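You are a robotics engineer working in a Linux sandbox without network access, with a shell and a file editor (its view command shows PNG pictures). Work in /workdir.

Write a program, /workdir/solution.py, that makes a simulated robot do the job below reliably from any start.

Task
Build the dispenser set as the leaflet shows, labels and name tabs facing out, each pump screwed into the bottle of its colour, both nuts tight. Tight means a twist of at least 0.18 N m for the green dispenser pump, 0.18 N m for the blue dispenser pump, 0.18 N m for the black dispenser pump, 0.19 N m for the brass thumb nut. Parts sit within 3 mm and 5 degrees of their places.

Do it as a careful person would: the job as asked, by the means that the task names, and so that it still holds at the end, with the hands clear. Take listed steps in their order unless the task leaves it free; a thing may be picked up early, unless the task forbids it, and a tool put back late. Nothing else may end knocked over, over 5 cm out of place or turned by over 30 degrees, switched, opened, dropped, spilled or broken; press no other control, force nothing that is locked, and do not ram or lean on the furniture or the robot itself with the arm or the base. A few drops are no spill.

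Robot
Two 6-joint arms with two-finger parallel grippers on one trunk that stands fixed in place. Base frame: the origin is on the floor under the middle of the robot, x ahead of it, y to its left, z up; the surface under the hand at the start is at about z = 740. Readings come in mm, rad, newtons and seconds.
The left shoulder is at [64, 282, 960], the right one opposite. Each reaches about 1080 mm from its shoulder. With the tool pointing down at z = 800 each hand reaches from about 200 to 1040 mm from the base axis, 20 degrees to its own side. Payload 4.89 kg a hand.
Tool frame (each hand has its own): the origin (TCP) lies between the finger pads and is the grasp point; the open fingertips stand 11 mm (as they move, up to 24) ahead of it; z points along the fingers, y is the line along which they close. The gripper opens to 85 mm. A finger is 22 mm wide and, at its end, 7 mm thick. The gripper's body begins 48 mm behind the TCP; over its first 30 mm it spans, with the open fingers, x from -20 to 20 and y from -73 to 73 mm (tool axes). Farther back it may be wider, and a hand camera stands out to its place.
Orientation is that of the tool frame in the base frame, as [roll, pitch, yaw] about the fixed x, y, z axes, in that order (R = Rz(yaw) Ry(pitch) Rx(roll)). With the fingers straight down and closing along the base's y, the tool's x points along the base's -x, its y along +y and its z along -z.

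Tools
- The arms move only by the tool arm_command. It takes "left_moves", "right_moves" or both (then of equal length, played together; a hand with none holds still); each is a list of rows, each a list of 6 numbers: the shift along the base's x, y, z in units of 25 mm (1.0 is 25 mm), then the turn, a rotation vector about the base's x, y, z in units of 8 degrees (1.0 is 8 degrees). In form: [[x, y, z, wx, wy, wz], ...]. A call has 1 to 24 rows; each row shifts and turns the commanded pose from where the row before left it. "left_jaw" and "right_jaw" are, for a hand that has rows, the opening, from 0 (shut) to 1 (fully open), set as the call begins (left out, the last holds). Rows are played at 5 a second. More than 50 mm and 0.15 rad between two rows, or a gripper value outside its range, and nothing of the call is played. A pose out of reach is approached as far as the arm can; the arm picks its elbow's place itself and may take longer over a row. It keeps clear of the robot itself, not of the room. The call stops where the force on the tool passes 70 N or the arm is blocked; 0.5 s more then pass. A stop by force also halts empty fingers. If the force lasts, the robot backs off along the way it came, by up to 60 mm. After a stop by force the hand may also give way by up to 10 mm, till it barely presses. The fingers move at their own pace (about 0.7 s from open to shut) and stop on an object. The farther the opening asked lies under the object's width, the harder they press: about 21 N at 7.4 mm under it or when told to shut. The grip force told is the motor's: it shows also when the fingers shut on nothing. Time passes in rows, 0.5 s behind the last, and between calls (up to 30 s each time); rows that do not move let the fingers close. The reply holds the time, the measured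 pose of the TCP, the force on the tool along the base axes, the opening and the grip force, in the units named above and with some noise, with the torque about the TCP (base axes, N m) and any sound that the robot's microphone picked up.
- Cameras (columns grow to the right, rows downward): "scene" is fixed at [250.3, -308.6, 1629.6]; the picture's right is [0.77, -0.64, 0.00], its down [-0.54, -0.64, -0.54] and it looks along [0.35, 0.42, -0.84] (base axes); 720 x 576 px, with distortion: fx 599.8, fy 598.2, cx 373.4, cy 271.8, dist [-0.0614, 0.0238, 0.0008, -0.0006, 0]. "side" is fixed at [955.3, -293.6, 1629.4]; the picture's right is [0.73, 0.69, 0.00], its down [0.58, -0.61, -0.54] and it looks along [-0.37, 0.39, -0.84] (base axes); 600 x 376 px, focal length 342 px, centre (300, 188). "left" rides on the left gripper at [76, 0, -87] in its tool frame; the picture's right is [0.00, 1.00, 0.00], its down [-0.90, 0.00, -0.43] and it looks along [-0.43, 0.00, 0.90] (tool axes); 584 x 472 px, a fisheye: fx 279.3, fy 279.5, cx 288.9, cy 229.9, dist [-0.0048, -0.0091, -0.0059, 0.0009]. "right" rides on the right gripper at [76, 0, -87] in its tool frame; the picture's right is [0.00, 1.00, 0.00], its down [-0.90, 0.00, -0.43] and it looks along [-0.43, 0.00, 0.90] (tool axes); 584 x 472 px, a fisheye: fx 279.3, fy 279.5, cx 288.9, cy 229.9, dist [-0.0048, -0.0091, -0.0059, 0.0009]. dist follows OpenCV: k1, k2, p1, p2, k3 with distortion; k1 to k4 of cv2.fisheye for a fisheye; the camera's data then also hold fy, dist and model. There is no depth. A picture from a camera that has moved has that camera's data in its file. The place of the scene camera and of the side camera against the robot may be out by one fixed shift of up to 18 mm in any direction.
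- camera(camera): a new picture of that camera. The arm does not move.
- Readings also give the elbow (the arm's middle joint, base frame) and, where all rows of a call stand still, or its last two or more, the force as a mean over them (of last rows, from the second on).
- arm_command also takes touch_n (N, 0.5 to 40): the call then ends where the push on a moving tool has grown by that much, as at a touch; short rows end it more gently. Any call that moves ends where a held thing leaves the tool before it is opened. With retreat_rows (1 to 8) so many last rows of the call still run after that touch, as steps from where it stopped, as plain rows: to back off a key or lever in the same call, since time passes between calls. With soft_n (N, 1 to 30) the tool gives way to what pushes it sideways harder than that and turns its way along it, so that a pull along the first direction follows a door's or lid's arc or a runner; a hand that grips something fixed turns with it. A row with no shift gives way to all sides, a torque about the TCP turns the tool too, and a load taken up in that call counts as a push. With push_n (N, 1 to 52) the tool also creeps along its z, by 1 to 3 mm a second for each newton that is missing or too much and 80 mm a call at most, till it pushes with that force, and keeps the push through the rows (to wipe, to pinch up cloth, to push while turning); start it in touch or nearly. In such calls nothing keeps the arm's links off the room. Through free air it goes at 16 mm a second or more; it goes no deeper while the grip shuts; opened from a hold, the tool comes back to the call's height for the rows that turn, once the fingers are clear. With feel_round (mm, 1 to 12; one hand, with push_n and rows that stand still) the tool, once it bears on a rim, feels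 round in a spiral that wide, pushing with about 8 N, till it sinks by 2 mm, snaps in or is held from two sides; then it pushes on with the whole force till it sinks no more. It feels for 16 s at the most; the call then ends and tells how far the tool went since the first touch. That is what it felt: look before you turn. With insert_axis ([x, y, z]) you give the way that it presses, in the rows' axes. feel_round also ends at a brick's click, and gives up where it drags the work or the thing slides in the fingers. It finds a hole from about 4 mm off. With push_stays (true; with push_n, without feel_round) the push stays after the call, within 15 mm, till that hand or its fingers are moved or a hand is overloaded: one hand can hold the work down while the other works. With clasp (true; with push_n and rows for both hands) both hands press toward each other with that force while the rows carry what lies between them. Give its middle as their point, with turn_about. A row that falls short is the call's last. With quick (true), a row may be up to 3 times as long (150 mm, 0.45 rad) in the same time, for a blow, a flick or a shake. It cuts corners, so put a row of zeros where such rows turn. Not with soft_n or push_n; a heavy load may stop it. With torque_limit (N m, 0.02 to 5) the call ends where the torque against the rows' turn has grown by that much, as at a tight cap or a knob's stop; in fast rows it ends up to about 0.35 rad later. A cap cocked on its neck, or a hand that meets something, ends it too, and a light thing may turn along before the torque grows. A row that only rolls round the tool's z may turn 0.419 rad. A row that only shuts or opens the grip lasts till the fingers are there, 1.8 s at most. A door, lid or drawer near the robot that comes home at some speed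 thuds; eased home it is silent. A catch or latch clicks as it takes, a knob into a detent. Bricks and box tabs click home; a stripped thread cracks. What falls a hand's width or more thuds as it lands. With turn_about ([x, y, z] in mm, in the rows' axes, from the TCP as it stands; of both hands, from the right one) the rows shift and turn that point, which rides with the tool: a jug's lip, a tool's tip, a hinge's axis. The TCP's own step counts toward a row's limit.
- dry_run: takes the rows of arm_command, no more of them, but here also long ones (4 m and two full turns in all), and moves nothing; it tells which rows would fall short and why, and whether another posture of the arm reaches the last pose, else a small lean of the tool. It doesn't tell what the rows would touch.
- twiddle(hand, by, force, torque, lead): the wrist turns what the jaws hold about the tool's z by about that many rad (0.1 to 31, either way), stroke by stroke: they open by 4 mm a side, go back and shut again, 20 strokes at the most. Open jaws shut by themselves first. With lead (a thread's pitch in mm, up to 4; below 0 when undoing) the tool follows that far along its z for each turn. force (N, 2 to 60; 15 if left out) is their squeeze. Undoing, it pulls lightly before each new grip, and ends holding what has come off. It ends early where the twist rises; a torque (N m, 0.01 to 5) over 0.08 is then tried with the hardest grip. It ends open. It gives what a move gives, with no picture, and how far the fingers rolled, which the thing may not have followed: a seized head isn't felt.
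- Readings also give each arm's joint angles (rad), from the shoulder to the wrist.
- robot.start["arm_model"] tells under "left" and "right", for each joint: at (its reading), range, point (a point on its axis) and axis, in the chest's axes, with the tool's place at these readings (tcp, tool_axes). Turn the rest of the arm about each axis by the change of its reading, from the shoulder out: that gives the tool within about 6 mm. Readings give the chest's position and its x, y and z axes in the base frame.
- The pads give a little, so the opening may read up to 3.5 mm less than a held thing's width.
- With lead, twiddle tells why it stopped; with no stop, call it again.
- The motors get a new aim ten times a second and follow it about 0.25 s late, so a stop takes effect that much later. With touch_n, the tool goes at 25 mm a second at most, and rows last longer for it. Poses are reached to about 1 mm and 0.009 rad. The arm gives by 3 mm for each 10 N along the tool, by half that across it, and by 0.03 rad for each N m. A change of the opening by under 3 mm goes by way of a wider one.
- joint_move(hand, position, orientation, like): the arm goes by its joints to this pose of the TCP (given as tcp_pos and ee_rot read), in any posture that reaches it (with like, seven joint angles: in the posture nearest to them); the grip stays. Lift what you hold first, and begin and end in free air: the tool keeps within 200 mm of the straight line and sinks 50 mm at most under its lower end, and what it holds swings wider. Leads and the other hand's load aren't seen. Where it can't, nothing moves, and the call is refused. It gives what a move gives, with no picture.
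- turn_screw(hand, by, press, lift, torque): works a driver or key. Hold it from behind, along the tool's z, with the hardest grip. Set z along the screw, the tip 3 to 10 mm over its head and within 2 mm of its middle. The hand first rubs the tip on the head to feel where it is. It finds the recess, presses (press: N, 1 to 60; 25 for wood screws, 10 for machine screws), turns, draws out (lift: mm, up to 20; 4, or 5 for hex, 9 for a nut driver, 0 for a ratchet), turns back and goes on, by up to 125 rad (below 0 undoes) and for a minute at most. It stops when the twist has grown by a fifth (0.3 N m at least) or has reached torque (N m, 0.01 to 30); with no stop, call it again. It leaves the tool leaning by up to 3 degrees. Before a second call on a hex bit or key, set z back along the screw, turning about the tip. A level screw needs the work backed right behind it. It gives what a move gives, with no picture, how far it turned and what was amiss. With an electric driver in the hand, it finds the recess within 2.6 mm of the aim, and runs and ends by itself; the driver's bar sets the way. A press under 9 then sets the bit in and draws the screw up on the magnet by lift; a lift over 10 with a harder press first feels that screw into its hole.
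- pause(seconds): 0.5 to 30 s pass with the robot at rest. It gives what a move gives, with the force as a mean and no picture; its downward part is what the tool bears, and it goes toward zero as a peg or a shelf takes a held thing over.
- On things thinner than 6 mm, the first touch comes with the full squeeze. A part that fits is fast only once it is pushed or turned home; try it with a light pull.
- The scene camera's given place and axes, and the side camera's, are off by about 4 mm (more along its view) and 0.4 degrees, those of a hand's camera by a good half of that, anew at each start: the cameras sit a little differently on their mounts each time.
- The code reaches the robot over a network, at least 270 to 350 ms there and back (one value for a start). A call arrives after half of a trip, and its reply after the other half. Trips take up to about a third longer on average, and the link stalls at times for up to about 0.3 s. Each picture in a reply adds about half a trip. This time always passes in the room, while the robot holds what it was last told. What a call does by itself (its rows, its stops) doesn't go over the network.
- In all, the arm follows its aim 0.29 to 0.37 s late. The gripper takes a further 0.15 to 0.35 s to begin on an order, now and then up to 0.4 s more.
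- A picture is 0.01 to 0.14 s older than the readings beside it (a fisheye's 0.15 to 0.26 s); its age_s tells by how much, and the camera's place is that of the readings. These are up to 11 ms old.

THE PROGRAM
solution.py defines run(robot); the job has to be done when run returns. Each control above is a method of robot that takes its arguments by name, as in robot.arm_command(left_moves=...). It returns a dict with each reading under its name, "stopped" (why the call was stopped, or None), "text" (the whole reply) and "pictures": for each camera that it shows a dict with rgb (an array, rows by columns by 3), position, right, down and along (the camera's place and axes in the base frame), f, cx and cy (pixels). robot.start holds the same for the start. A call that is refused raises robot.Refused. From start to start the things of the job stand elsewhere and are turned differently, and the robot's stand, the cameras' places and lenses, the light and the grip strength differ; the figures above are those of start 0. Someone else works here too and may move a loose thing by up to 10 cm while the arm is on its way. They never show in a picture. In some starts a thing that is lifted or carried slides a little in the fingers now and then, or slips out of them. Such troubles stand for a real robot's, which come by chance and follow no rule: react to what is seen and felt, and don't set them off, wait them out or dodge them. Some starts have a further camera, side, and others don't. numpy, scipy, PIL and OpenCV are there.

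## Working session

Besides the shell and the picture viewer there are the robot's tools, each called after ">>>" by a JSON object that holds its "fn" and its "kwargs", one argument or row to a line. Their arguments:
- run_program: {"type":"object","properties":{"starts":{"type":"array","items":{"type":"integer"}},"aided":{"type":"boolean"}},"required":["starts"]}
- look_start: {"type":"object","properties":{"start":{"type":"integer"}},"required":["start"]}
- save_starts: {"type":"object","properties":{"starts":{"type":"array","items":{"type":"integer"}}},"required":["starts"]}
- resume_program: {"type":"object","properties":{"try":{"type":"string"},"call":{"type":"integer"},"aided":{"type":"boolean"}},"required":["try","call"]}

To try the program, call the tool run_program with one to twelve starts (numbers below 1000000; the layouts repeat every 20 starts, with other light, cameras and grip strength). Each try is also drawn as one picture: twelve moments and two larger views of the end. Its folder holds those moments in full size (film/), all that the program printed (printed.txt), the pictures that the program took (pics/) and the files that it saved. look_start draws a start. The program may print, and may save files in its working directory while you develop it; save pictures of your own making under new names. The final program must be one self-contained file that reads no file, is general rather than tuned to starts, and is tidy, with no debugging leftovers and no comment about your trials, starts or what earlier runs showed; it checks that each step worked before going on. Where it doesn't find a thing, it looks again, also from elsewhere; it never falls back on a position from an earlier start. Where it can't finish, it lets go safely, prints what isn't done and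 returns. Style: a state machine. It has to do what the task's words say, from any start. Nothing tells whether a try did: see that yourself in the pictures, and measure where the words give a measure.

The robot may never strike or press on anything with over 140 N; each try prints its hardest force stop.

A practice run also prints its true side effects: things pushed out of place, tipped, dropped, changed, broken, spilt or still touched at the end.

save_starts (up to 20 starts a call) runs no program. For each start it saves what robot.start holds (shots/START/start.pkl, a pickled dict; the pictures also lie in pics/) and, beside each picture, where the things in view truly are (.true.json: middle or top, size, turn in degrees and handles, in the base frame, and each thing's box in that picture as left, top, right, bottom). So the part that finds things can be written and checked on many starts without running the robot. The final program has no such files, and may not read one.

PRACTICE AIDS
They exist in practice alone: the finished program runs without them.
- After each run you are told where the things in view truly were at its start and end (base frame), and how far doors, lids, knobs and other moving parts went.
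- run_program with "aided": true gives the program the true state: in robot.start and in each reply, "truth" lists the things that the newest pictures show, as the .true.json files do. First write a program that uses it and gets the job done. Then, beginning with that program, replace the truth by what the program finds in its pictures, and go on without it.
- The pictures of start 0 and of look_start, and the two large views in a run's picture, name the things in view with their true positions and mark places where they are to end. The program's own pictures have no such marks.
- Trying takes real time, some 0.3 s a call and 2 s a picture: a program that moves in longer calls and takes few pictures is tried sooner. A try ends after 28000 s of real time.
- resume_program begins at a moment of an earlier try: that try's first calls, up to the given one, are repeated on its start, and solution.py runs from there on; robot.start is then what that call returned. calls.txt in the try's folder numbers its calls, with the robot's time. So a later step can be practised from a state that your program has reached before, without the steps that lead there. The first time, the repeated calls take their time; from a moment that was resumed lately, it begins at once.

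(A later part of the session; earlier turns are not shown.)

```bash
cd /workdir && sed -n 1010,1480p solution.py
```

```text
# --------------------------------------------------------------------------
# One arm with its gripper and camera
# --------------------------------------------------------------------------

ROLL_LIMIT = 170.0
MOST_LEAN = 63.0

Posture = namedtuple("Posture", "spare fold bearing roll joints")


class Setback(Exception):
    """A step did not go as it should."""


class Arm:
    def __init__(self, robot, side):
        self.robot, self.side = robot, side
        self.reply = robot.start
        self.offset = np.zeros(3)
        self.aim = self.pose
        self.mount = Mount()
        self.outward = 1 if side == "left" else -1
        self.parking = Pose([380, 600 * self.outward, 1080], pointing_down())
        model = robot.start["arm_model"][side]
        points, axes = np.array(model["point"]), np.array(model["axis"])
        self.shoulder = np.array(robot.start["chest position"]) + points[0]
        self.wrist_offset = (points[6] - points[0]) @ axes[1]
        self.wrist_link = abs((points[6] - points[5]) @ axes[5])
        self.hand_length = abs((model["tcp"] - points[5]) @ axes[6])
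        self.full_stretch = length(np.cross(np.diff(points[[1, 3, 4]], axis=0), axes[1])).sum()

    def reading(self, name):
        return np.array(self.reply[f"{self.side}_{name}"], float)

    @property
    def pose(self):
        axes = Rotation.from_euler("xyz", self.reading("ee_rot")).as_matrix()
        return Pose(self.reading("tcp_pos") + self.offset, axes)

    @property
    def opening(self):
        return float(self.reading("width"))

    @property
    def torque(self):
        """The twist against turning clockwise, in N m."""
        return float(self.reading("ft_torque")[2])

    @property
    def pressed(self):
        """Whether something pushes the hand sideways or up."""
        return length(np.maximum(self.reading("wrist_force"), [-np.inf, -np.inf, 0])) > 3

    def calibrate(self, views):
        """Find by how much the readings of the tool's place are off against the places of its camera."""
        own = [view for view in views if view.mount is self.mount]
        terms = np.vstack([np.c_[view.tool.R, X, Y] for view in own])
        *_, x, y = np.linalg.lstsq(terms, np.concatenate([view.stated.p - view.tool.p for view in own]), rcond=None)[0]
        self.offset += [x, y, 0]
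        self.aim = self.aim.shifted([x, y, 0])

    def posture(self, pose):
        """For a tool pose: how much further the arm could stretch and fold, the heading of its plane,
        how far the last joint is from the middle of its range, and the joints' places from the shoulder out."""
        pointing = pose.R[:, 2]
        wrist = pose.p - self.hand_length * pointing - self.shoulder
        bearing = heading(wrist) - np.degrees(np.arcsin(np.clip(self.wrist_offset / length(wrist[:2]), -1, 1)))
        across = turn(bearing * Z) @ Y
        link = unit(np.cross(pointing, across))
        bend = wrist - self.wrist_link * link
        forearm_end = bend - self.wrist_offset * across
        stretch = length(forearm_end)
        rise = np.sqrt(max(self.full_stretch ** 2 - stretch ** 2, 0)) / 2
        elbow = 0.53 * forearm_end + rise * np.cross(forearm_end / stretch, across)
        roll = heading([-pose.R[:, 0] @ link, -pose.R[:, 1] @ link])
        aside = self.wrist_offset * across
        joints = self.shoulder + np.array([aside, elbow + aside, elbow, forearm_end, bend, wrist])
        fold = min(stretch - 165, forearm_end @ np.cross(across, Z) - 85)
        return Posture(self.full_stretch - stretch, fold, bearing, roll, joints)

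    def strain(self, pose):
        """How awkward a pose is for the arm; endless if it is out of reach."""
        lean = 180 - pose.tilt
        if lean > MOST_LEAN:
            return np.inf
        spare, fold, _, roll, _ = self.posture(pose)
        if min(spare, fold) < 14 or abs(roll) > ROLL_LIMIT - 5:
            return np.inf
        return 0.2 * max(60 - min(spare, fold), 0) + 0.02 * abs(roll) + 0.01 * lean ** 2

    def reaches(self, pose):
        return self.strain(pose) < np.inf

    def within_reach(self, pose):
        """The pose, drawn in or pushed out as far as the arm needs it."""
        for _ in range(4):
            spare, fold, bearing, _, _ = self.posture(pose)
            if min(spare, fold) >= 6:
                break
            pose = pose.shifted((min(spare - 6, 0) - min(fold - 6, 0)) * turn(bearing * Z) @ X)
        return pose

    @functools.lru_cache(maxsize=8)
    def limbs(self, pose):
        """Balls that cover the arm down to the wrist."""
        joints = self.posture(pose).joints
        return balls(np.vstack([np.linspace(*link) for link in zip(joints, joints[1:], (8, 3, 8, 4, 3))]), 72)

    def split(self, pose):
        """The tool's yaw, counted within the wrist's range, and its lean as a rotation vector."""
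        _, _, z, w = Rotation.from_matrix(pose.R @ pointing_down()).as_quat()
        posture = self.posture(pose)
        near = posture.bearing + posture.roll
        yaw = near + wrap(2 * np.degrees(np.arctan2(z, w)) - near)
        return yaw, turn_of(turn(-yaw * Z) @ pose.R @ pointing_down())

    def line(self, start, end, speed):
        """The poses of the rows from one pose to another; fast lines ease in and out."""
        (yaw_a, lean_a), (yaw_b, lean_b) = self.split(start), self.split(end)
        angle = np.hypot(yaw_b - yaw_a, length(lean_b - lean_a))
        count = int(np.ceil(max(length(end.p - start.p) / (speed / 5), angle / 7.5, 1)))
        steps = np.r_[0.35, 0.7, np.ones(count - 2), 0.7, 0.35] if count > 2 and speed > 50 else np.ones(count)
        shares = np.cumsum(steps) / steps.sum()
        axes = [turn((yaw_a + share * (yaw_b - yaw_a)) * Z) @ turn(lean_a + share * (lean_b - lean_a)) @ pointing_down()
                for share in shares]
        return [self.within_reach(Pose(start.p + share * (end.p - start.p), R)) for share, R in zip(shares, axes)]

    def play(self, poses, opening=None, **options):
        """Move through these poses, one to a row. Gives the reason of a stop, or None."""
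        if opening is not None:
            options[f"{self.side}_jaw"] = float(np.clip(opening / FULL_OPENING, 0, 1))
        for first in range(0, len(poses), 24):
            track = [self.aim] + poses[first:first + 24]
            rows = [np.r_[(b.p - a.p) / 25, turn_of(b.R @ a.R.T) / 8].round(6).tolist()
                    for a, b in zip(track, track[1:])]
            self.reply = self.robot.arm_command(**{f"{self.side}_moves": rows}, **options)
            yields = "push_n" in options
            stop, drift = self.reply["stopped"], self.pose.p - track[-1].p
            if not stop and not yields and length(drift) > 8:
                stop = "short of its aim"
            self.aim = self.pose if stop or yields else track[-1].shifted(0.6 * drift * (length(drift) > 3))
            if stop:
                return stop
        return None

    def move(self, *targets, speed=220, opening=None):
        """Move through free air."""
        track = [self.aim, *targets]
        legs = [(a, b) for a, b in zip(track, track[1:]) if length(a.step_to(b)) > 0.01] or [track[:2]]
        stop = self.play([pose for a, b in legs for pose in self.line(a, b, speed)], opening)
        if stop:
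            raise Setback(f"the {self.side} arm was {stop}")

    def settle(self, target, points=((0, 0, 0),), across=0.4, up=1.6):
        """Correct the aim till these points of the tool frame are that near to their places, or something resists.

        The arm ignores tiny moves, so each correction rides on a small hop.
        """
        for attempt in range(6):
            miss = target.at(points) - self.pose.at(points)
            if self.pressed or length(miss / [across, across, up]).max() < 1 + 0.15 * attempt:
                break
            gain = 0.8 if attempt == 0 else 0.5
            aim = self.aim.shifted(gain * miss.mean(0))
            if len(points) > 1:
                aim = aim.turned(0.5 * turn_of(target.R @ self.pose.R.T) * Z, aim.at(points).mean(0))
            self.play([aim.shifted(3 * Z), aim, aim])

    def feel(self, shift, force, speed=15):
        """Move by a shift, or till something pushes back. Tells whether it did."""
        return self.play(self.line(self.aim, self.aim.shifted(shift), speed), touch_n=force) is not None

    def twist(self, angle, step=23.5, pitch=0.0, rest=0, **options):
        """Turn clockwise about the vertical, following a thread. Gives the reason of a stop, or None."""
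        angles = np.linspace(0, angle, int(abs(angle) / step) + 2)[1:]
        poses = [self.aim.turned(-part * Z).shifted(-pitch * part / 360 * Z) for part in angles]
        return self.play(poses + rest * poses[-1:], **options)

    def grip(self, opening):
        """Set the fingers and wait till they stand."""
        self.play([self.aim] * 3, opening)
        return self.opening

    def look(self):
        self.reply = self.robot.pause(seconds=0.5)
        self.aim = self.aim.nudged(0.5 * self.aim.step_to(self.pose))
        picture = self.robot.camera(camera=self.side)["pictures"][self.side]
        return View(picture, self.mount, self.pose, self.opening)


# --------------------------------------------------------------------------
# The bench: what stands where, and how a hand gets past it
# --------------------------------------------------------------------------

# way_in: from the grasp to where the hand comes down, if it has to go the rest along its fingers.
# way_out: the shifts that lead on from there to where the part can be lifted straight up.
Transfer = namedtuple("Transfer", "arm grasp source cost target way_in way_out", defaults=(None, np.zeros(3), ()))
Drag = namedtuple("Drag", "arm tool shift")

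LETTING_GO = 6
ARMS_APART = 40
YAWS = (-90, -135, -45, 180, 0, 135, 45, 90)

# The beam that carries the robot's arms.
TRUNK = Solid((-150, 160), 570, (0, 800))

# In the base's frame: the table, the base, its posts, the wall, and the neighbours' things on both sides.
TABLE = Solid(2000, 2000, (-100, 0))
PLINTH = (Solid((-92, -65), 146, (0, BASE_TOP)), Solid((-65, -29), 146, (0, 26)), Solid((-29, 32), 146, (0, BASE_TOP)),
          Solid((-65, -29), (-146, -111), (0, BASE_TOP)), Solid((-65, -29), (111, 146), (0, BASE_TOP)))
POSTS = tuple(Solid(radius, radius, (0, top), radius, level(0, y, 0))
              for y in (-POST_Y, POST_Y) for radius, top in ((6, 114), (3, 130)))
WALL = Solid((300, 500), 2000, 2000)
NEIGHBOURS = (Solid((-150, 300), (480, 2000), (0, 110)), Solid((-250, 300), (-2000, -490), (0, 40)))
FIXTURES = (TABLE, *PLINTH, *POSTS, WALL, *NEIGHBOURS)
WORK_AREA = ((-350, 170), (-500, 460))
WELL_ON_THE_TABLE = Solid((-270, 60), (-420, 380), 1000)

# In the rack's frame: its top, floor and ends, for it is open at the sides; and what a tube must not pass through.
RACK = (Solid(29, 106, (-8, 0)), Solid(45, 106, (-115, -111)),
        Solid(29, (-106, -100), (-115, 0)), Solid(29, (100, 106), (-115, 0)))
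RACK_WALLS = (Solid(33, 106, (-8, 20)), Solid(33, (-125, -97), (-120, 0)), Solid(33, (97, 125), (-120, 0)))

# Sideways shifts by which a way may leave its start, and from which it may come to its end.
DEPARTURES = (-70 * X, -140 * X, -210 * X, 110 * Y, -110 * Y)
ARRIVALS = (-70 * X, -140 * X, 110 * Y, -110 * Y, 110 * (Y - X), 110 * (-Y - X))


def quarter_turns(pose):
    """How often a part has to be tipped to get on its feet."""
    return int((pose.tilt + 70) // 90)


def stairs(arm, track, raised, toll, most):
    """A level track, stepping over what is in its way, and its toll. None if it is blocked or too dear."""
    last, total = raised(track[0]) or track[0], 0.0
    way = [last]
    for a, b in zip(track, track[1:]):
        for pose in arm.line(a, b, 75):
            pose = raised(pose.at_height(max(last.p[2] - 40, a.p[2])))
            if not pose or total > most:
                return None
            if -1 < last.p[2] - pose.p[2] < 30:
                pose = pose.at_height(last.p[2])
            else:
                way += [min(last, pose, key=lambda end: end.p[2]).at_height(end.p[2]) for end in (last, pose)]
            last, total = pose, total + toll(pose) * length(last.step_to(pose))
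        way.append(b.at_height(last.p[2]))
    return (way, total) if total < most else None


class Bench:
    def __init__(self, base, arms):
        self.base, self.arms = base, arms
        self.table = base.p[2]
        self.parts = leaflet_parts(base)
        self.fixtures = [solid.moved(base) for solid in FIXTURES]
        self.strays = []

    def move_base(self, base):
        """The base has slid, and with it the goals and all that sits in them. Gives that motion."""
        motion, self.base = base @ self.base.inv(), base
        self.fixtures = [solid.moved(base) for solid in FIXTURES]
        for part in self.parts:
            part.goal = motion @ part.goal
            if part.seated:
                part.pose = motion @ part.pose
        return motion

    def every(self, kind):
        return [part for part in self.parts if isinstance(part, kind)]

    def partner(self, part, kind):
        return next(other for other in self.every(kind) if other.colour == part.colour)

    @property
    def rack(self):
        """The pose of the pumps' rack, once they have all been seen in it."""
        holes = np.array([pump.stored_at.p for pump in self.every(Pump) if pump.stored_at])
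        if len(holes) < 3 or abs(np.sort(length(holes - holes.mean(0))) - (0, 70, 70)).max() > 6:
            return None
        return level(*holes.mean(0), heading(holes[2] - holes[1]) + 90)

    def move_rack(self, rack):
        """The rack has slid, and with it the pumps that hang in it."""
        motion = rack @ self.rack.inv()
        for pump in self.every(Pump):
            hole = motion @ pump.stored_at
            if pump.pose and pump.is_near(pump.pose, pump.stored_at):
                pump.seen_at(motion @ pump.pose)
            pump.stored_at = hole

    def leaflets(self):
        """Where leaflets may lean behind the base: not where a part has been seen, nor before one."""
        frame = self.base @ Pose([82, 0, 0], turn(30 * Y))
        places = [self.base.inv().at(part.stored_at.p) for part in self.parts if part.stored_at]
        gaps, front = [y for x, y, _ in places if x > 85], -4
        for points in ((frame.inv() @ part.pose).at(part.skin) for part in self.parts if part.taken and part.pose):
            if points[:, 0].max() < 45:
                front = max(front, points[:, 0].max())
            else:
                gaps.append(points[:, 1].mean())
        cuts = [-900] + [y + side for y in sorted(gaps) for side in (-85, 85)] + [900]
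        spans = (span for span in zip(cuts[::2], cuts[1::2]) if span[0] < span[1])
        return [Solid((front, 150), span, (0, 320), 0, frame) for span in spans]

    def solids(self, *without, in_its_turn=False):
        """All that is in the way but for some parts, now or when the turn of the first of them has come."""
        return self.supports(*without, in_its_turn=in_its_turn) + self.leaflets()

    def supports(self, *without, in_its_turn=False):
        """Those of the solids that something can rest on."""
        rack = self.rack
        solids = self.fixtures + self.strays + [solid.moved(rack) for solid in RACK if rack]
        built = self.parts[:self.parts.index(without[0])] if in_its_turn else ()
        for part in self.parts:
            pose = part.goal if part in built and not part.seated else part.pose
            if part.stored_at and not (rack and isinstance(part, Pump)):
                solids += [solid.moved(part.stored_at) for solid in part.stand]
            if pose and part not in without:
                solids += part.solids_at(pose)
        return solids

    def decoys(self, part):
        """The solids of the other parts that are of this one's colour all over."""
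        return [solid.moved(other.pose) for other in self.parts for solid in other.solids
                if other.pose and other is not part and other.colour == part.colour and not isinstance(other, Bottle)]

    def elbow_room(self, arm, tool):
        """How far an arm keeps off the trunk and, seen from above, off the other arm."""
        other = self.arms[arm is self.arms[0]]
        own = np.vstack([arm.limbs(tool), balls(tool.at([np.zeros(3), -110 * Z, CAMERA]), 45)])
        foreign = np.vstack([other.limbs(other.parking), balls([other.parking.p], 110)])
        apart = (length(own[:, None, :2] - foreign[:, :2]) - own[:, 3:] - foreign[:, 3]).min()
        return min(apart - ARMS_APART, clearance(own, [TRUNK], 40))

    def room(self, arm, tool, hand, solids, enough):
        """How far an arm, with these balls for its hand, keeps off the solids and the robot itself."""
        hand, forearm = np.c_[tool.at(hand[:, :3]), hand[:, 3]], arm.limbs(tool)[11:]
        return min(self.elbow_room(arm, tool), clearance(hand, solids, enough), clearance(forearm, solids, enough))

    def can_descend(self, arm, tool, opening, rise, solids):
        """Whether the hand can come down to a pose from that far above it."""
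        poses = (backed_off(tool, z) for z in np.linspace(0, rise, int(rise / 15) + 2))
        return (arm.reaches(tool) and arm.reaches(backed_off(tool, rise))
                and all(self.room(arm, pose, hand_balls(opening), solids, 1.0) >= 0 for pose in poses))

    def hazard(self, point, solids):
        """How bad it would be to lose a load at a point: it is best carried low, over the open table."""
        local = self.base.inv().at(point)
        free = max(clearance(balls([[*point[:2], self.table + BASE_TOP]], 0), solids, 30), 0)
        return (local[2] + 20) * (3 - free / 15 + np.clip(WELL_ON_THE_TABLE.distance(local) / 10, 0, 20))

    def route(self, arm, target, hand, solids, lowest, toll=lambda pose: 0):
        """Poses to move through to a target, on the clear way whose poses cost the least toll."""
        start = arm.aim.at_height(max(arm.aim.p[2], lowest))
        end = target.at_height(start.p[2])
        firsts, lasts = ([pose, *filter(arm.reaches, map(pose.shifted, shifts))]
                         for pose, shifts in ((start, DEPARTURES), (end, ARRIVALS)))

        def raised(pose, wanted):
            """The pose, as much higher as it needs to keep off things. Near the way's ends less room will do."""
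            for height in np.arange(pose.p[2], max(pose.p[2], self.table + 380) + 1, 20):
                pose = pose.at_height(height)
                ends = (tool.at_height(max(tool.p[2], height)) for tool in (start, target))
                needed = min(wanted, *(0.3 * length(pose.step_to(tool)) for tool in ends))
                if self.room(arm, arm.within_reach(pose), hand, solids, wanted) >= needed:
                    return pose
            return None

        for wanted in (14.0, 7.0, 2.0):
            best, least, lift = None, np.inf, functools.partial(raised, wanted=wanted)
            for first, last in itertools.product(firsts, lasts):
                if least > 0:
                    best, least = stairs(arm, [start, first, last, end], lift, toll, least) or (best, least)
            if best:
                return best + [target]
        raise Setback(f"the {arm.side} hand has no clear way")

    def lookout(self, arm, point, distance, bearing, slant, screens):
        """A free pose from which a point is seen about as asked, past the screens, and how much was conceded."""
        solids, choices = self.solids(), []
        headings = (bearing, 0.75 * bearing, 0.5 * bearing, bearing + 35, bearing - 35)
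        slants = (slant, slant + 12, slant - 15, slant + 25)
        for (i, bearing), (j, slant), k in itertools.product(enumerate(headings), enumerate(slants), range(3)):
            tool = viewpoint(point, distance + 40 * k, bearing, slant)
            line = balls(np.linspace(point, tool.at(CAMERA), 30)[3:], 9)
            choices.append((6 * i + 3 * j + k + 35 * (clearance(line, screens, 0) < 0), tool))
        for conceded, tool in sorted(choices, key=lambda choice: choice[0]):
            if arm.reaches(tool) and self.room(arm, tool, hand_balls(85), solids, 15) >= 15:
                return tool, conceded
        return None, 70

    @staticmethod
    def spun(arm, part, pose, grasp):
        """A pose in all the spins in which the arm reaches that grasp, after their strain; the easiest first."""
        poses = [pose @ level(0, 0, 0, spin) for spin in part.spins]
        ways = [(arm.strain(pose @ grasp.pose), pose) for pose in poses]
        return sorted((way for way in ways if way[0] < np.inf), key=lambda way: way[0])

    def ways_out(self, part, pose, solids):
        """Some ways to where a part can be lifted straight up. A fallen pump's tube may reach under something:
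        it is drawn out lengthwise, or else raised a little and moved sideways."""
        def swept(shifts):
            return balls((points + shifts[:, None]).reshape(-1, 3), 0)

        def frees(way):
            return clearance(swept(sum(way) + np.outer(np.arange(20, 130, 5), Z)), solids, 3) >= 3

        def is_clear(way):
            tracks = (np.linspace(0, shift, 24) + sum(way[:index]) for index, shift in enumerate(way))
            return all(clearance(swept(track), walls, 0) > -4 for track in tracks)

        points = pose.at(part.skin[::2])
        if not isinstance(part, Pump) or pose.tilt < 3 or frees(()):
            return [()]
        lies, rack = pose.tilt > 60, self.rack
        draws = sorted(range(-120 * (pose.tilt > 80), 141, 20), key=abs)
        ways = [(9 * lies * Z, np.maximum(draw * pose.R[:, 2], [-np.inf, -np.inf, 0.15 * abs(draw)])) for draw in draws]
        ways += [(rise * Z, shift) for shift in disc(np.zeros(3), 140, 20) for rise in (60, 30, 9) if lies]
        walls = solids + [wall.moved(rack) for wall in RACK_WALLS if rack]
        walls = [wall for wall in walls if wall.distance(points).min() > -3]
        ways = list(itertools.islice(filter(is_clear, filter(frees, ways)), 20))
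        return ways[3 * part.snags:] or ways or [()]

    def reachable(self, part, pose, grasps):
        """For each grasp and arm, the takes of a part from a pose that are within reach. They have no target yet."""
        for grasp, arm in itertools.product(grasps, self.arms):
            yield [Transfer(arm, grasp, source, grasp.cost + strain + 20 * part.failures(source @ grasp.pose))
                   for strain, source in self.spun(arm, part, pose, grasp)]

    def takes(self, part, pose, grasps, solids):
        """The takes in which the hand comes down on a part from above."""
        around, ways_out = solids + part.solids_at(pose), self.ways_out(part, pose, solids)

        def with_ways_out(take):
            arm, grasp, tool = take.arm, take.grasp, take.source @ take.grasp.pose
            if self.can_descend(arm, tool, grasp.opening, part.lift + 40, around):
                for rank, way in enumerate(ways_out):
                    stations = [tool.shifted(sum(way) - share * way[-1]) for share in (0, 0.5) if way]
                    if all(self.can_put(arm, part, station, grasp.width, solids) for station in stations):
                        yield take._replace(cost=take.cost + 3 * rank, way_out=way)

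        for takes in self.reachable(part, pose, grasps):
            yield from itertools.islice(itertools.chain.from_iterable(map(with_ways_out, takes)), 1)

    def tight_takes(self, part, solids):
        """The takes in which the hand goes into a tight spot along its fingers, brushing past things if need be."""
        around = solids + part.solids_at(part.pose)
        for take in itertools.chain(*self.reachable(part, part.pose, part.grasps + part.rescues_at(part.pose))):
            tool, hand = take.source @ take.grasp.pose, hand_balls(take.grasp.opening)
            way_in = -50 * tool.R[:, 2]
            gaps = (self.room(take.arm, tool.shifted(share * way_in), hand, around, 1) for share in (0, 0.2, 0.4, 0.7))
            gaps = list(itertools.takewhile(lambda gap: gap > -2.5, gaps))
            if len(gaps) == 4 and self.can_descend(take.arm, tool.shifted(way_in), take.grasp.opening, 90, around):
                yield take._replace(cost=take.cost - 30 * min(gaps), way_in=way_in)

    def can_put(self, arm, part, tool, width, solids):
        return self.can_descend(arm, tool.shifted(2.5 * Z), width + LETTING_GO, max(part.lift + 7, 55), solids)

    def transfer(self, part, takes, target, solids):
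        """The easiest way to bring a part to a target with one of these takes, or None."""
        ways = [take._replace(target=end, cost=take.cost + strain)
                for take in takes for strain, end in self.spun(take.arm, part, target, take.grasp)]
        return next((way for way in sorted(ways, key=lambda way: way.cost)
                     if self.can_put(way.arm, part, way.target @ way.grasp.pose, way.grasp.width, solids)), None)

    def delivery(self, part, pose):
        """The way to take an upright part, in its turn, straight to the set, or None.

        A pump is best set on as askew as its bottle stands: then its nozzle ends as the leaflet shows.
```

```bash
cd /workdir && sed -n 1480,1960p solution.py
```

```text
        A pump is best set on as askew as its bottle stands: then its nozzle ends as the leaflet shows.
        """
        solids = self.solids(part, in_its_turn=True)
        takes = list(self.takes(part, pose, part.grasps, solids)) if pose.tilt < 3 else ()
        bottle = isinstance(part, Pump) and self.partner(part, Bottle)
        askew = bottle.askew if bottle and bottle.seated else 0
        return ((abs(askew) > 7 and self.transfer(part, takes, part.set_on.turned(askew * Z), solids))
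                or self.transfer(part, takes, part.set_on, solids))

    def free_spots(self, part, attitudes, step):
        """Poses of a part on the open table, with its axes in any of these attitudes; from the middle outwards."""
        solids = self.solids(part)[1:]
        for point, axes in itertools.product(disc(-200 * X, 400, step), attitudes):
            spot = Pose(point, axes) @ Pose(-part.skin.mean(0) * Z)
            spot = self.base @ spot.shifted(-part.bottom(spot) * Z)
            points = spot.at(part.skin[::3])
            on_the_table = -270 < point[0] < 0 and self.base.inv().at(points)[:, 0].min() > -300
            if on_the_table and clearance(balls(points, 0), solids, 22) >= 22:
                yield spot

    def spare_spots(self, part, quarters):
        """Poses in which a part can be set down for a while, tipped over by so many quarter turns.

        A tab is stood so that its name can be seen, which alone tells its top.
        """
        if part.stored_at and not quarters and not self.strays and isinstance(part, (Bar, Pump)):
            step = 20 if isinstance(part, Pump) else 180
            yield from (part.stored_at.turned(yaw * Z) for yaw in sorted(range(-180, 180, step), key=abs))
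        yaws = YAWS[:8 if quarters == 1 else 5 if isinstance(part, Tab) else max(8 // len(part.spins), 1)]
        tips = (90, -90) if quarters == 1 and len(part.spins) == 1 else [90 * quarters]
        if quarters or not isinstance(part, Pump):
            attitudes = [turn(yaw * Z) @ turn(tip * X) for yaw in yaws for tip in tips]
            yield from self.free_spots(part, attitudes, 45 if quarters else 30)

    def stopover(self, part, takes, most):
        """The way, with one of these takes, to a spare spot from which the part gets on: to the set, or by
        at most so many quarter turns to its feet. None if there is none."""
        for quarters in range(most + 1) if takes else ():
            ways = self.transfers(part, takes, self.spare_spots(part, quarters))
            for way in itertools.islice(ways, 10 if quarters else 40):
                beside = (way.target.turned(3 * side * Z, way.target.at(part.middle)).shifted(3 * side * (X + Y))
                          for side in (-1, 1))
                if all(self.detour(part, pose, quarters - 1) if quarters else self.delivery(part, pose)
                       for pose in beside):
                    return way
        return None

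    def transfers(self, part, takes, spots):
        """The ways, with one of these takes, to the first of the spots."""
        solids = self.solids(part)
        return filter(None, (self.transfer(part, takes, spot, solids) for spot in itertools.islice(spots, 96)))

    def into_the_open(self, part, pose, takes):
        """The way, with one of these takes, to a stopover, or else to any free spot."""
        attitudes = [turn((yaw + 90) * Z) @ pose.R for yaw in YAWS]
        would_fall = isinstance(part, Pump) and pose.tilt < 60
        spots = self.spare_spots(part, 1) if would_fall else self.free_spots(part, attitudes, 45)
        return self.stopover(part, takes, max(quarter_turns(pose), 1)) or next(self.transfers(part, takes, spots), None)

    def detour(self, part, pose, most=None):
        """The way to take a part from a pose to a stopover, or None."""
        most = quarter_turns(pose) if most is None else most
        solids = self.solids(part)
        return (self.stopover(part, list(self.takes(part, pose, part.grasps, solids)), most)
                or self.stopover(part, list(self.takes(part, pose, part.rescues_at(pose), solids)), most))

    def extraction(self, part):
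        """The way to draw a part out of a tight spot, or None."""
        solids = self.solids(part)
        way = self.into_the_open(part, part.pose, list(self.tight_takes(part, solids)))
        return way and way._replace(way_out=self.ways_out(part, part.pose.shifted(way.way_in), solids)[0])

    @staticmethod
    def can_slide(points, track, solids, play):
        """Whether a part's points get through these shifts, given so much play to either side of each solid."""
        swept = (points[::2] + 2 * Z + track[:, None]).reshape(-1, 3)
        lanes = [balls(swept + side * np.cross(Z, unit(track[0])), 0) for side in (-play, play)]
        return all(any(clearance(lane, [solid], 0) > -0.5 for lane in lanes) for solid in solids)

    def drags(self, part):
        """The ways to drag a lying part under shut fingers to where it can be taken, the clear and short ones first."""
        solids, points = self.solids(part), part.pose.at(part.skin)
        back = points[points[:, 2] > points[:, 2].max() - 2]
        for play, distance, bearing in itertools.product((3, 18), (20, 40, 70, 120, 180, 260), range(0, 360, 30)):
            way = turn(bearing * Z) @ self.base.R[:, 0]
            track = np.linspace(distance * way, 0, distance // 6)
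            end = part.pose.shifted(0.8 * track[0])
            on_the_table = self.base.inv().at(end.at(part.core))[0] > -250
            if not on_the_table or not self.can_slide(points, track[:-1], solids[1:], play):
                continue
            spots = back.mean(0) + np.outer((0, 0.7), ((back - back.mean(0)) @ way).max() * way)
            tools = [pinch(spot, -abs(lean) / 5, heading(way) + yaw, lean, 0, 0).pose
                     for lean in (0, 12, -12, 25, -25) for spot in spots for yaw in range(0, 360, 90)]
            drag = next((Drag(arm, tool, track[0]) for tool in tools for arm in self.arms
                         if all(self.can_descend(arm, tool.shifted(step), 0, 75, solids) for step in track)), None)
            if drag and any(self.takes(part, end, part.grasps + part.rescues_at(end), solids)):
                yield drag

    def would_be_hemmed_in(self, part):
        """Whether a part has to be moved aside before the parts ahead of it go in."""
        return bool(part.pose and not part.seated
                    and not any(self.takes(part, part.pose, part.grasps, self.solids(part, in_its_turn=True)))
                    and self.detour(part, part.pose))

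    def mark_hindrance(self, part):
        """Tells whether a loose part that can be moved aside keeps the hands from this one, and marks it."""
        for other in self.parts:
            if other is not part and other.pose and not other.seated and length(other.pose.p - part.pose.p) < 200:
                takes = self.takes(part, part.pose, part.grasps + part.rescues_at(part.pose), self.solids(part, other))
                if any(takes) and self.detour(other, other.pose):
                    other.in_the_way = True
                    return True
        return False


# --------------------------------------------------------------------------
# Finding the parts in pictures
# --------------------------------------------------------------------------

def sight_base(views, near, radius, askew):
    """The best fit of the base within a radius of a point. Its row of pockets also fits one pocket off."""
    guesses = search(base_edges(16), disc(near, radius, 6), range(-askew, askew + 1, 4), views, 3.6)
    fits = [Fit(base_edges(8), guess @ Pose(pockets * POCKET_PITCH * Y), views, [10, 10, 0, 0, 0, 5])
            for guess in guesses for pockets in range(-2, 3)]
    return max(fits, key=lambda fit: fit.quality * fit.expected, default=None)


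def sight_rack(views, expected):
    """The best fit of the pumps' rack in and around the pose in which it is expected."""
    guesses = search(rack_edges(14), disc(expected.p, 130, 5), expected.yaw + np.arange(-30, 31, 3), views, 3, 4)
    fits = [Fit(rack_edges(5), guess, views, [5, 5, 0, 0, 0, 4]) for guess in (expected, *guesses)]
    return max(fits, key=lambda fit: fit.quality + 0.1 * (fit is fits[0]))


def fit_level(part, guess, views, reaches=(6, 4, 2.5, 2), rise=0):
    """A part fitted without tilting it: it may have slid and turned, and be off in height by about the rise."""
    return Fit(part.edges_at(guess), guess, views, [4, 4, rise, 0, 0, 10], reaches)


def fit_free(part, guess, views, play=1.0):
    """A part fitted in all directions; play scales how far it may be from the guess."""
    spread = play * np.array([3, 3, 3, 3, 3, 0 if isinstance(part, Nut) else 8])
    return Fit(part.edges_at(guess), guess, views, spread, (8, 5, 3, 2, 2), frame=guess)


def unclaimed(bench, part, cores):
    """Those of the places for a part's core where no other part is, and none of the neighbours' things."""
    for solid in NEIGHBOURS:
        cores = cores[solid.distance(bench.base.inv().at(cores) * [1, 1, 0] + Z) > 0]
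    for other in bench.parts:
        for solid in other.solids if other.pose and other is not part else ():
            cores = cores[solid.moved(other.pose).distance(cores) > (11 if other.colour == part.colour else 0)]
    return cores


def candidates(bench, part, views, cores):
    """Those of the places for a part's core where it seems to be, and can be."""
    cores = unclaimed(bench, part, part.likely(cores, views))
    for solid in bench.fixtures:
        cores = cores[solid.distance(cores) > 0]
    return cores


def standing(bench, part, views, ground):
    """Fits of a part that stands upright, as it does where it is stored, over any of these points of the table."""
    fits = []
    for height in part.heights:
        cores = candidates(bench, part, views, ground + height * Z + part.core)
        edges = part.edges_at(level(0, 0, bench.table + height))[::int(part.grain) // 2 + 1]
        for guess in search(edges, cores - part.core, part.yaws, views, 0.6 * part.grain, 4):
            near = [view for view in views if view.shows(guess.at(part.core), 0.7 * part.grain)]
            turns = np.array([0, -0.5, 0.5]) * (part.yaws[1] - part.yaws[0]) if len(part.yaws) > 1 else [0]
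            if len(near) > 1:
                tries = [fit_level(part, guess.turned(angle * Z), near) for angle in turns]
                fits.append(max(tries, key=lambda fit: fit.quality))
    return fits


def tumbled(bench, part, views, ground):
    """Fits of a part that lies any way up and on anything, over any of these points of the table."""
    random, origin = np.random.default_rng(0), Pose(-part.core)
    cores = (ground[:, None] + np.outer(np.arange(3, 180, part.grain), Z)).reshape(-1, 3)
    cores = candidates(bench, part, views, cores)
    for solid in bench.leaflets():
        cores = cores[(solid.distance(cores) > 0) | (cores[:, 2] < bench.table + 28)]
    if not len(cores):
        return []
    resting = np.c_[np.tile([0, 90], 2500), random.uniform(0, 360, 5000)]
    axes = np.vstack([Rotation.from_euler("xz", resting, degrees=True).as_matrix(),
                      Rotation.from_quat(random.normal(size=(7000, 4))).as_matrix()])
    edges = part.edges[::int(part.grain) // 2 + 1].moved(origin)
    poses = [fit_free(part, guess @ origin, views, 2).pose
             for guess in climb(edges, random.choice(cores, len(axes)), axes, views, 0.7 * part.grain, 6)]
    borne = [pose for pose in poses if clearance(balls(pose.at(part.skin), 10), bench.supports(part), 0) < 0]
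    return [squared(bench, part, pose, views) for pose in borne if len(unclaimed(bench, part, pose.at([part.core])))]


def squared(bench, part, pose, views):
    """A fit with the part standing straight or lying flat, on the table if that is near; unless it clearly leans."""
    free = fit_free(part, part.right_way_round(pose, views, part.pose or Pose()), views)
    pose = free.pose.turned(wrap(free.pose.tilt, 90) * unit(np.cross(free.pose.R[:, 2], Z)), free.pose.at(part.core))
    pose = fit_level(part, pose, views, rise=3).pose
    gap = part.bottom(pose) - bench.table
    fit = fit_level(part, pose.shifted(-gap * Z) if abs(gap) < 2.5 else pose, views)
    return fit if fit.quality > free.quality - 0.1 else free


def convincing(fits):
    """Those of the fits that are worth a closer look, the best first."""
    return sorted((fit for fit in fits if fit.best_quality > 0.45), key=lambda fit: -fit.best_quality)


def sightings(bench, part, views, ground):
    """A few poses, all different, in which the views seem to show a part over these points of the table."""
    poses = []
    for fit in convincing(standing(bench, part, views, ground) + tumbled(bench, part, views, ground)):
        if all(length(fit.pose.at(part.core) - pose.at(part.core)) > 30 for pose in poses):
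            poses.append(fit.pose)
    return poses[:3]


def measure(bench, part, views):
    """The pose of a part from close views of where it is thought to be, or None if they don't show it."""
    ground = disc(np.r_[part.pose.at(part.core)[:2], bench.table], 50, part.grain)
    odd = tumbled(bench, part, views, ground) + [squared(bench, part, part.pose, views)]
    usual = standing(bench, part, views, ground)
    fit = max(usual + odd, key=lambda fit: (fit.quality + fit.best_quality) / 2 + 0.1 * (fit in usual))
    if fit.best_quality < 0.6 or fit.doubt[:2].max() > 1.5:
        return None
    return part.right_way_round(fit.pose, views, part.pose)


def hold_in(view, part, hold):
    """How a part sits in the fingers: as it was taken, unless the view shows that it slid."""
    pose = view.tool @ hold
    pads = view.tool @ Pose(15 * Z)
    fits = [Fit(part.edges, pose.turned(swing * pads.R[:, 1], pads.p), [view], [3, 1, 3, 1, 4, 1], (12, 8, 5, 3, 2, 2),
                frame=pads) for swing in (0, -12, 12, -24, 24, -36, 36)]
    fit = max(fits, key=lambda fit: fit.quality + 0.3 * (fit is fits[0]))
    if fit.quality < 0.5:
        return hold
    before, now = (way.at(fit.matches[0].point) for way in (pose, fit.pose))
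    slides = length(view.project(now) - view.project(before)) * length(before - view.pose.p) / view.focal[0]
    return view.tool.inv() @ fit.pose if np.percentile(slides, 35) > 2.2 else hold


# --------------------------------------------------------------------------
# The job, as a state machine
# --------------------------------------------------------------------------

TIGHT_NM = 0.19
BOTTLE_PLAY = 26.7
OVER_FLAT_PARTS = 36.0
OVER_THE_TARGET = 50.0
OVER_ALL_PARTS = 195.0
MOST_SETBACKS = 21

# In the base's frame: (point, distance, bearing, slant) of the looks over the bench, and
# (x, y, z, yaw, lean) of the hand for the close looks at the base, which also calibrate the cameras.
SURVEY_LOOKS = {"left": (((-90, 300, 70), 300, 0, 42), ((-250, 240, 70), 300, -135, 40),
                         ((-190, 290, 70), 300, 75, 42), ((-10, 310, 70), 300, 85, 42)),
                "right": (((-80, -370, 0), 340, 20, 15), ((-210, -260, 0), 330, 0, 15),
                          ((-190, 0, 0), 310, 0, 15), ((-60, -280, 60), 280, -70, 25))}
BASE_LOOKS = ((-30, 60, 230, 35, 10), (-30, 0, 170, 0, 25), (-45, 0, 80, 75, 0), (-45, 0, 80, 0, 0),
              (-45, 0, 80, -75, 0))
SEARCH_SPOTS = ((-200, 0), (-200, 280), (-200, -280), (0, 290), (0, -380), (10, -190), (-50, 0))


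class State(enum.Enum):
    SURVEY = enum.auto()
    CHOOSE = enum.auto()
    FIND = enum.auto()
    PICK = enum.auto()
    DRAG = enum.auto()
    PLACE = enum.auto()
    SET_DOWN = enum.auto()
    CHECK = enum.auto()
    SCREW = enum.auto()
    STRAIGHTEN = enum.auto()
    REVIEW = enum.auto()
    RECOVER = enum.auto()
    END = enum.auto()


class Job:
    """Each state is a method of its name, which gives the next state. A setback leads to RECOVER."""

    def __init__(self, robot):
        self.robot = robot
        self.arms = (Arm(robot, "left"), Arm(robot, "right"))
        self.arm = self.arms[1]
        self.bench = None
        self.part = None
        self.transfer = None
        self.hold = None
        self.just_found = None
        self.set_nudged = False
        self.reviewed = False
        self.setbacks = Counter()

    def run(self):
        state = State.SURVEY
        while state is not State.END and self.setbacks[self.part] <= MOST_SETBACKS:
            try:
                state = self.step(state)
            except (Setback, self.robot.Refused) as trouble:
                print(f"{state.name}: {trouble}".split(";")[0])
                self.setbacks[self.part] += 1
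                state = State.RECOVER
        self.finish()

    def step(self, state):
        return getattr(self, state.name.lower())()

    # ---- moving and looking ----

    def use(self, arm):
        """One arm works at a time, while the other waits out of the way."""
        if arm is not self.arm:
            self.travel(self.arm.parking)
            self.arm = arm

    def travel(self, target, opening=None):
        """An empty hand goes over all parts, in case one has been moved."""
        arm, bench = self.arm, self.bench
        hand = np.vstack([hand_balls(round(width)) for width in (arm.opening, opening) if width is not None])
        lowest = max(target.p[2], bench.table + OVER_ALL_PARTS * (length((target.p - arm.aim.p)[:2]) > 60))
        route = bench.route(arm, target, hand, bench.solids(), lowest)
        if opening is not None and route[0].p[2] > arm.aim.p[2] + 5:
            arm.move(route.pop(0))
        arm.move(*route, opening=opening)

    def look_round(self, point, distance, slant, spread, screens=()):
        """Views of a point from the robot's side, and from that far round it to the left and right."""
        plans = {arm: [self.bench.lookout(arm, point, distance, side * spread, slant, screens) for side in (-1, 0, 1)]
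                 for arm in self.arms}
        self.use(min(self.arms, key=lambda arm: sum(conceded for _, conceded in plans[arm]) - 8 * (arm is self.arm)))
        views = []
        for tool, _ in plans[self.arm]:
            if tool:
                self.travel(tool, FULL_OPENING)
                views.append(self.arm.look())
        return views

    def follow_base(self, views):
        """The base stands loose, so see whether it has slid. Gives its motion."""
        bench = self.bench
        fit = Fit(base_edges(5), bench.base, views, [3, 3, 0, 0, 0, 1.5], (8, 5, 3, 2, 2))
        if fit.quality < 0.3:
            fit = sight_base(views, bench.base.p, 110, 20)
        ends = np.outer((-POST_Y, POST_Y), Y)
        if fit and fit.quality > 0.4 and fit.expected > 60:
            if length(fit.pose.at(ends) - bench.base.at(ends)).max() > (0.6 if len(views) > 1 else 2):
                return bench.move_base(fit.pose)
        return Pose()

    def follow_rack(self):
        """The rack stands loose too, and a fallen pump has to go back into it."""
        rack = self.bench.rack
        views = self.look_round(rack.p, 210, 22, 70) if rack else []
        fit = len(views) > 1 and sight_rack(views, rack)
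        if fit and fit.quality > 0.48 and length(rack.step_to(fit.pose)) > 3:
            self.bench.move_rack(fit.pose)

    def holding(self, width):
        return self.arm.opening > 1 and -3.6 < self.arm.opening - width < 2

    def bear(self, shift, force, speed=25):
        """Move the held part by a shift, or till it touches something. Tells whether it did."""
        touched = self.arm.feel(shift, force, speed)
        if not self.holding(self.transfer.grasp.width):
            raise Setback(f"the {self.part.name} has slipped out")
        return touched

    def let_go(self):
        arm, part = self.arm, self.part
        part.pose, self.hold = arm.pose @ self.hold, None
        part.last_seen = part.pose.at(part.core)
        arm.grip(arm.opening + LETTING_GO)
        self.rise()

    def rise(self):
        """Lift the open hand clear of the part."""
        self.arm.move(self.over(self.arm.aim), speed=80)

    def over(self, tool, gap=22):
        """The pose above a grasp in which the fingers are clear of the part."""
        rise = self.part.top(self.part.pose) + gap - tool.at(fingertip(0) * Z)[2]
        return backed_off(tool, max(rise, gap / 2))

    def reach_down(self, tool):
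        """Bring the open fingers down round the part, by feel."""
        arm = self.arm
        if arm.feel(tool.p - arm.aim.at_height(arm.pose.p[2]).p, 4, speed=25) and arm.pose.p[2] > tool.p[2] + 3:
            raise Setback(f"the fingers met something over the {self.part.name}")
        arm.settle(tool, across=0.6, up=1.2)

    def close_on(self, width):
        self.arm.grip(0)
        if not self.holding(width):
            raise Setback(f"the fingers did not close on the {self.part.name}")

    # ---- SURVEY: find the base, calibrate both hands on it, and find the parts ----

    def survey(self):
        base = self.find_base()
        self.arms[0].move(self.arms[0].parking)
        self.bench, self.arm = Bench(base, self.arms), self.arms[1]
        views, base_views = [], []
        for arm in reversed(self.arms):
            self.use(arm)
            for point, *way in SURVEY_LOOKS[arm.side]:
                self.travel(base @ viewpoint(np.array(point, float), *way), FULL_OPENING)
                views.append(arm.look())
            for x, y, z, yaw, lean in BASE_LOOKS:
                self.travel(base @ Pose([x, y * arm.outward, z], pointing_down(yaw * arm.outward, lean)), 0)
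                base_views.append(arm.look())
            arm.calibrate(views + base_views)
        fit = Fit(base_edges(5), base, base_views + views, [10, 10, 10, 0, 0, 5], (8, 6, 4, 3, 2, 2),
                  mounts=[arm.mount for arm in self.arms])
        if fit.quality < 0.75:
            raise Setback("the base could not be measured")
        self.bench = Bench(fit.pose, self.arms)
        self.take_stock(views)
        return State.CHOOSE

    def find_base(self):
        """The base, as seen from where the hands are or else from further to the middle."""
        views = []
        for x in (None, 560, 740):
            for arm in self.arms:
                if x:
                    arm.move(arm.aim.at_height(1080), Pose([x, 210 * arm.outward, 1080], pointing_down()))
                views.append(arm.look())
            fit = sight_base(views, [720, 0, 740], 260, 8)
            if fit and fit.best_quality > 0.45:
                return fit.pose
        raise Setback("the base is nowhere to be seen")

    def take_stock(self, views):
        """Black has the most look-alikes, so it comes last: parts that share a stand are sought near each other."""
        bench = self.bench
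        for part in sorted(bench.parts, key=lambda part: part.colour == "black"):
            ground = bench.base.at(corners(*(np.arange(*span, part.grain) for span in WORK_AREA), [0]))
            for mate in bench.parts:
                if part.stand and type(mate) is type(part) and mate.measured and mate.stored_at:
                    ground = ground[length((ground - mate.pose.p)[:, :2]) < 170]
                    part.last_seen = mate.last_seen
            fits = convincing(standing(bench, part, views, ground))
            sure = [fit.pose for fit in fits if fit.best_quality > 0.65]
            if sure and isinstance(part, Nut):
                part.seen_at(min(sure, key=lambda pose: length(pose.p - part.goal.p)))
            elif fits:
                part.seen_at(fits[0].pose)
            part.measured = bool(sure) and not isinstance(part, Bottle)

    # ---- CHOOSE: the next part in the leaflet's order, unless another needs seeing to first ----

    def choose(self):
        waiting = [part for part in self.bench.parts if not part.finished]
        if not waiting:
            return State.END if self.reviewed else State.REVIEW
        first = [part for part in waiting if not part.pose] or [part for part in waiting if part.in_the_way]
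        if not first and not waiting[0].seated:
            first = [part for part in waiting[1:3] if self.bench.would_be_hemmed_in(part)]
        self.part = (first or waiting)[0]
        return State.CHECK if self.part.seated else State.PICK if self.part.measured else State.FIND

    # ---- FIND: look closely at each place where the part seems to be ----

    def find(self):
        part = self.part
        if isinstance(part, Pump):
            self.follow_rack()
        for guess in itertools.filterfalse(part.is_doubtful, self.guesses()):
            part.pose = guess
            from_the_side = isinstance(part, (Bottle, Tab)) and guess.tilt < 45
            views = self.look_for_part(guess.at(part.core), 200, 40 if from_the_side else 25, 90)
            part.pose = measure(self.bench, part, views) if len(views) > 1 else None
            if part.pose:
                part.seen_at(part.pose)
```

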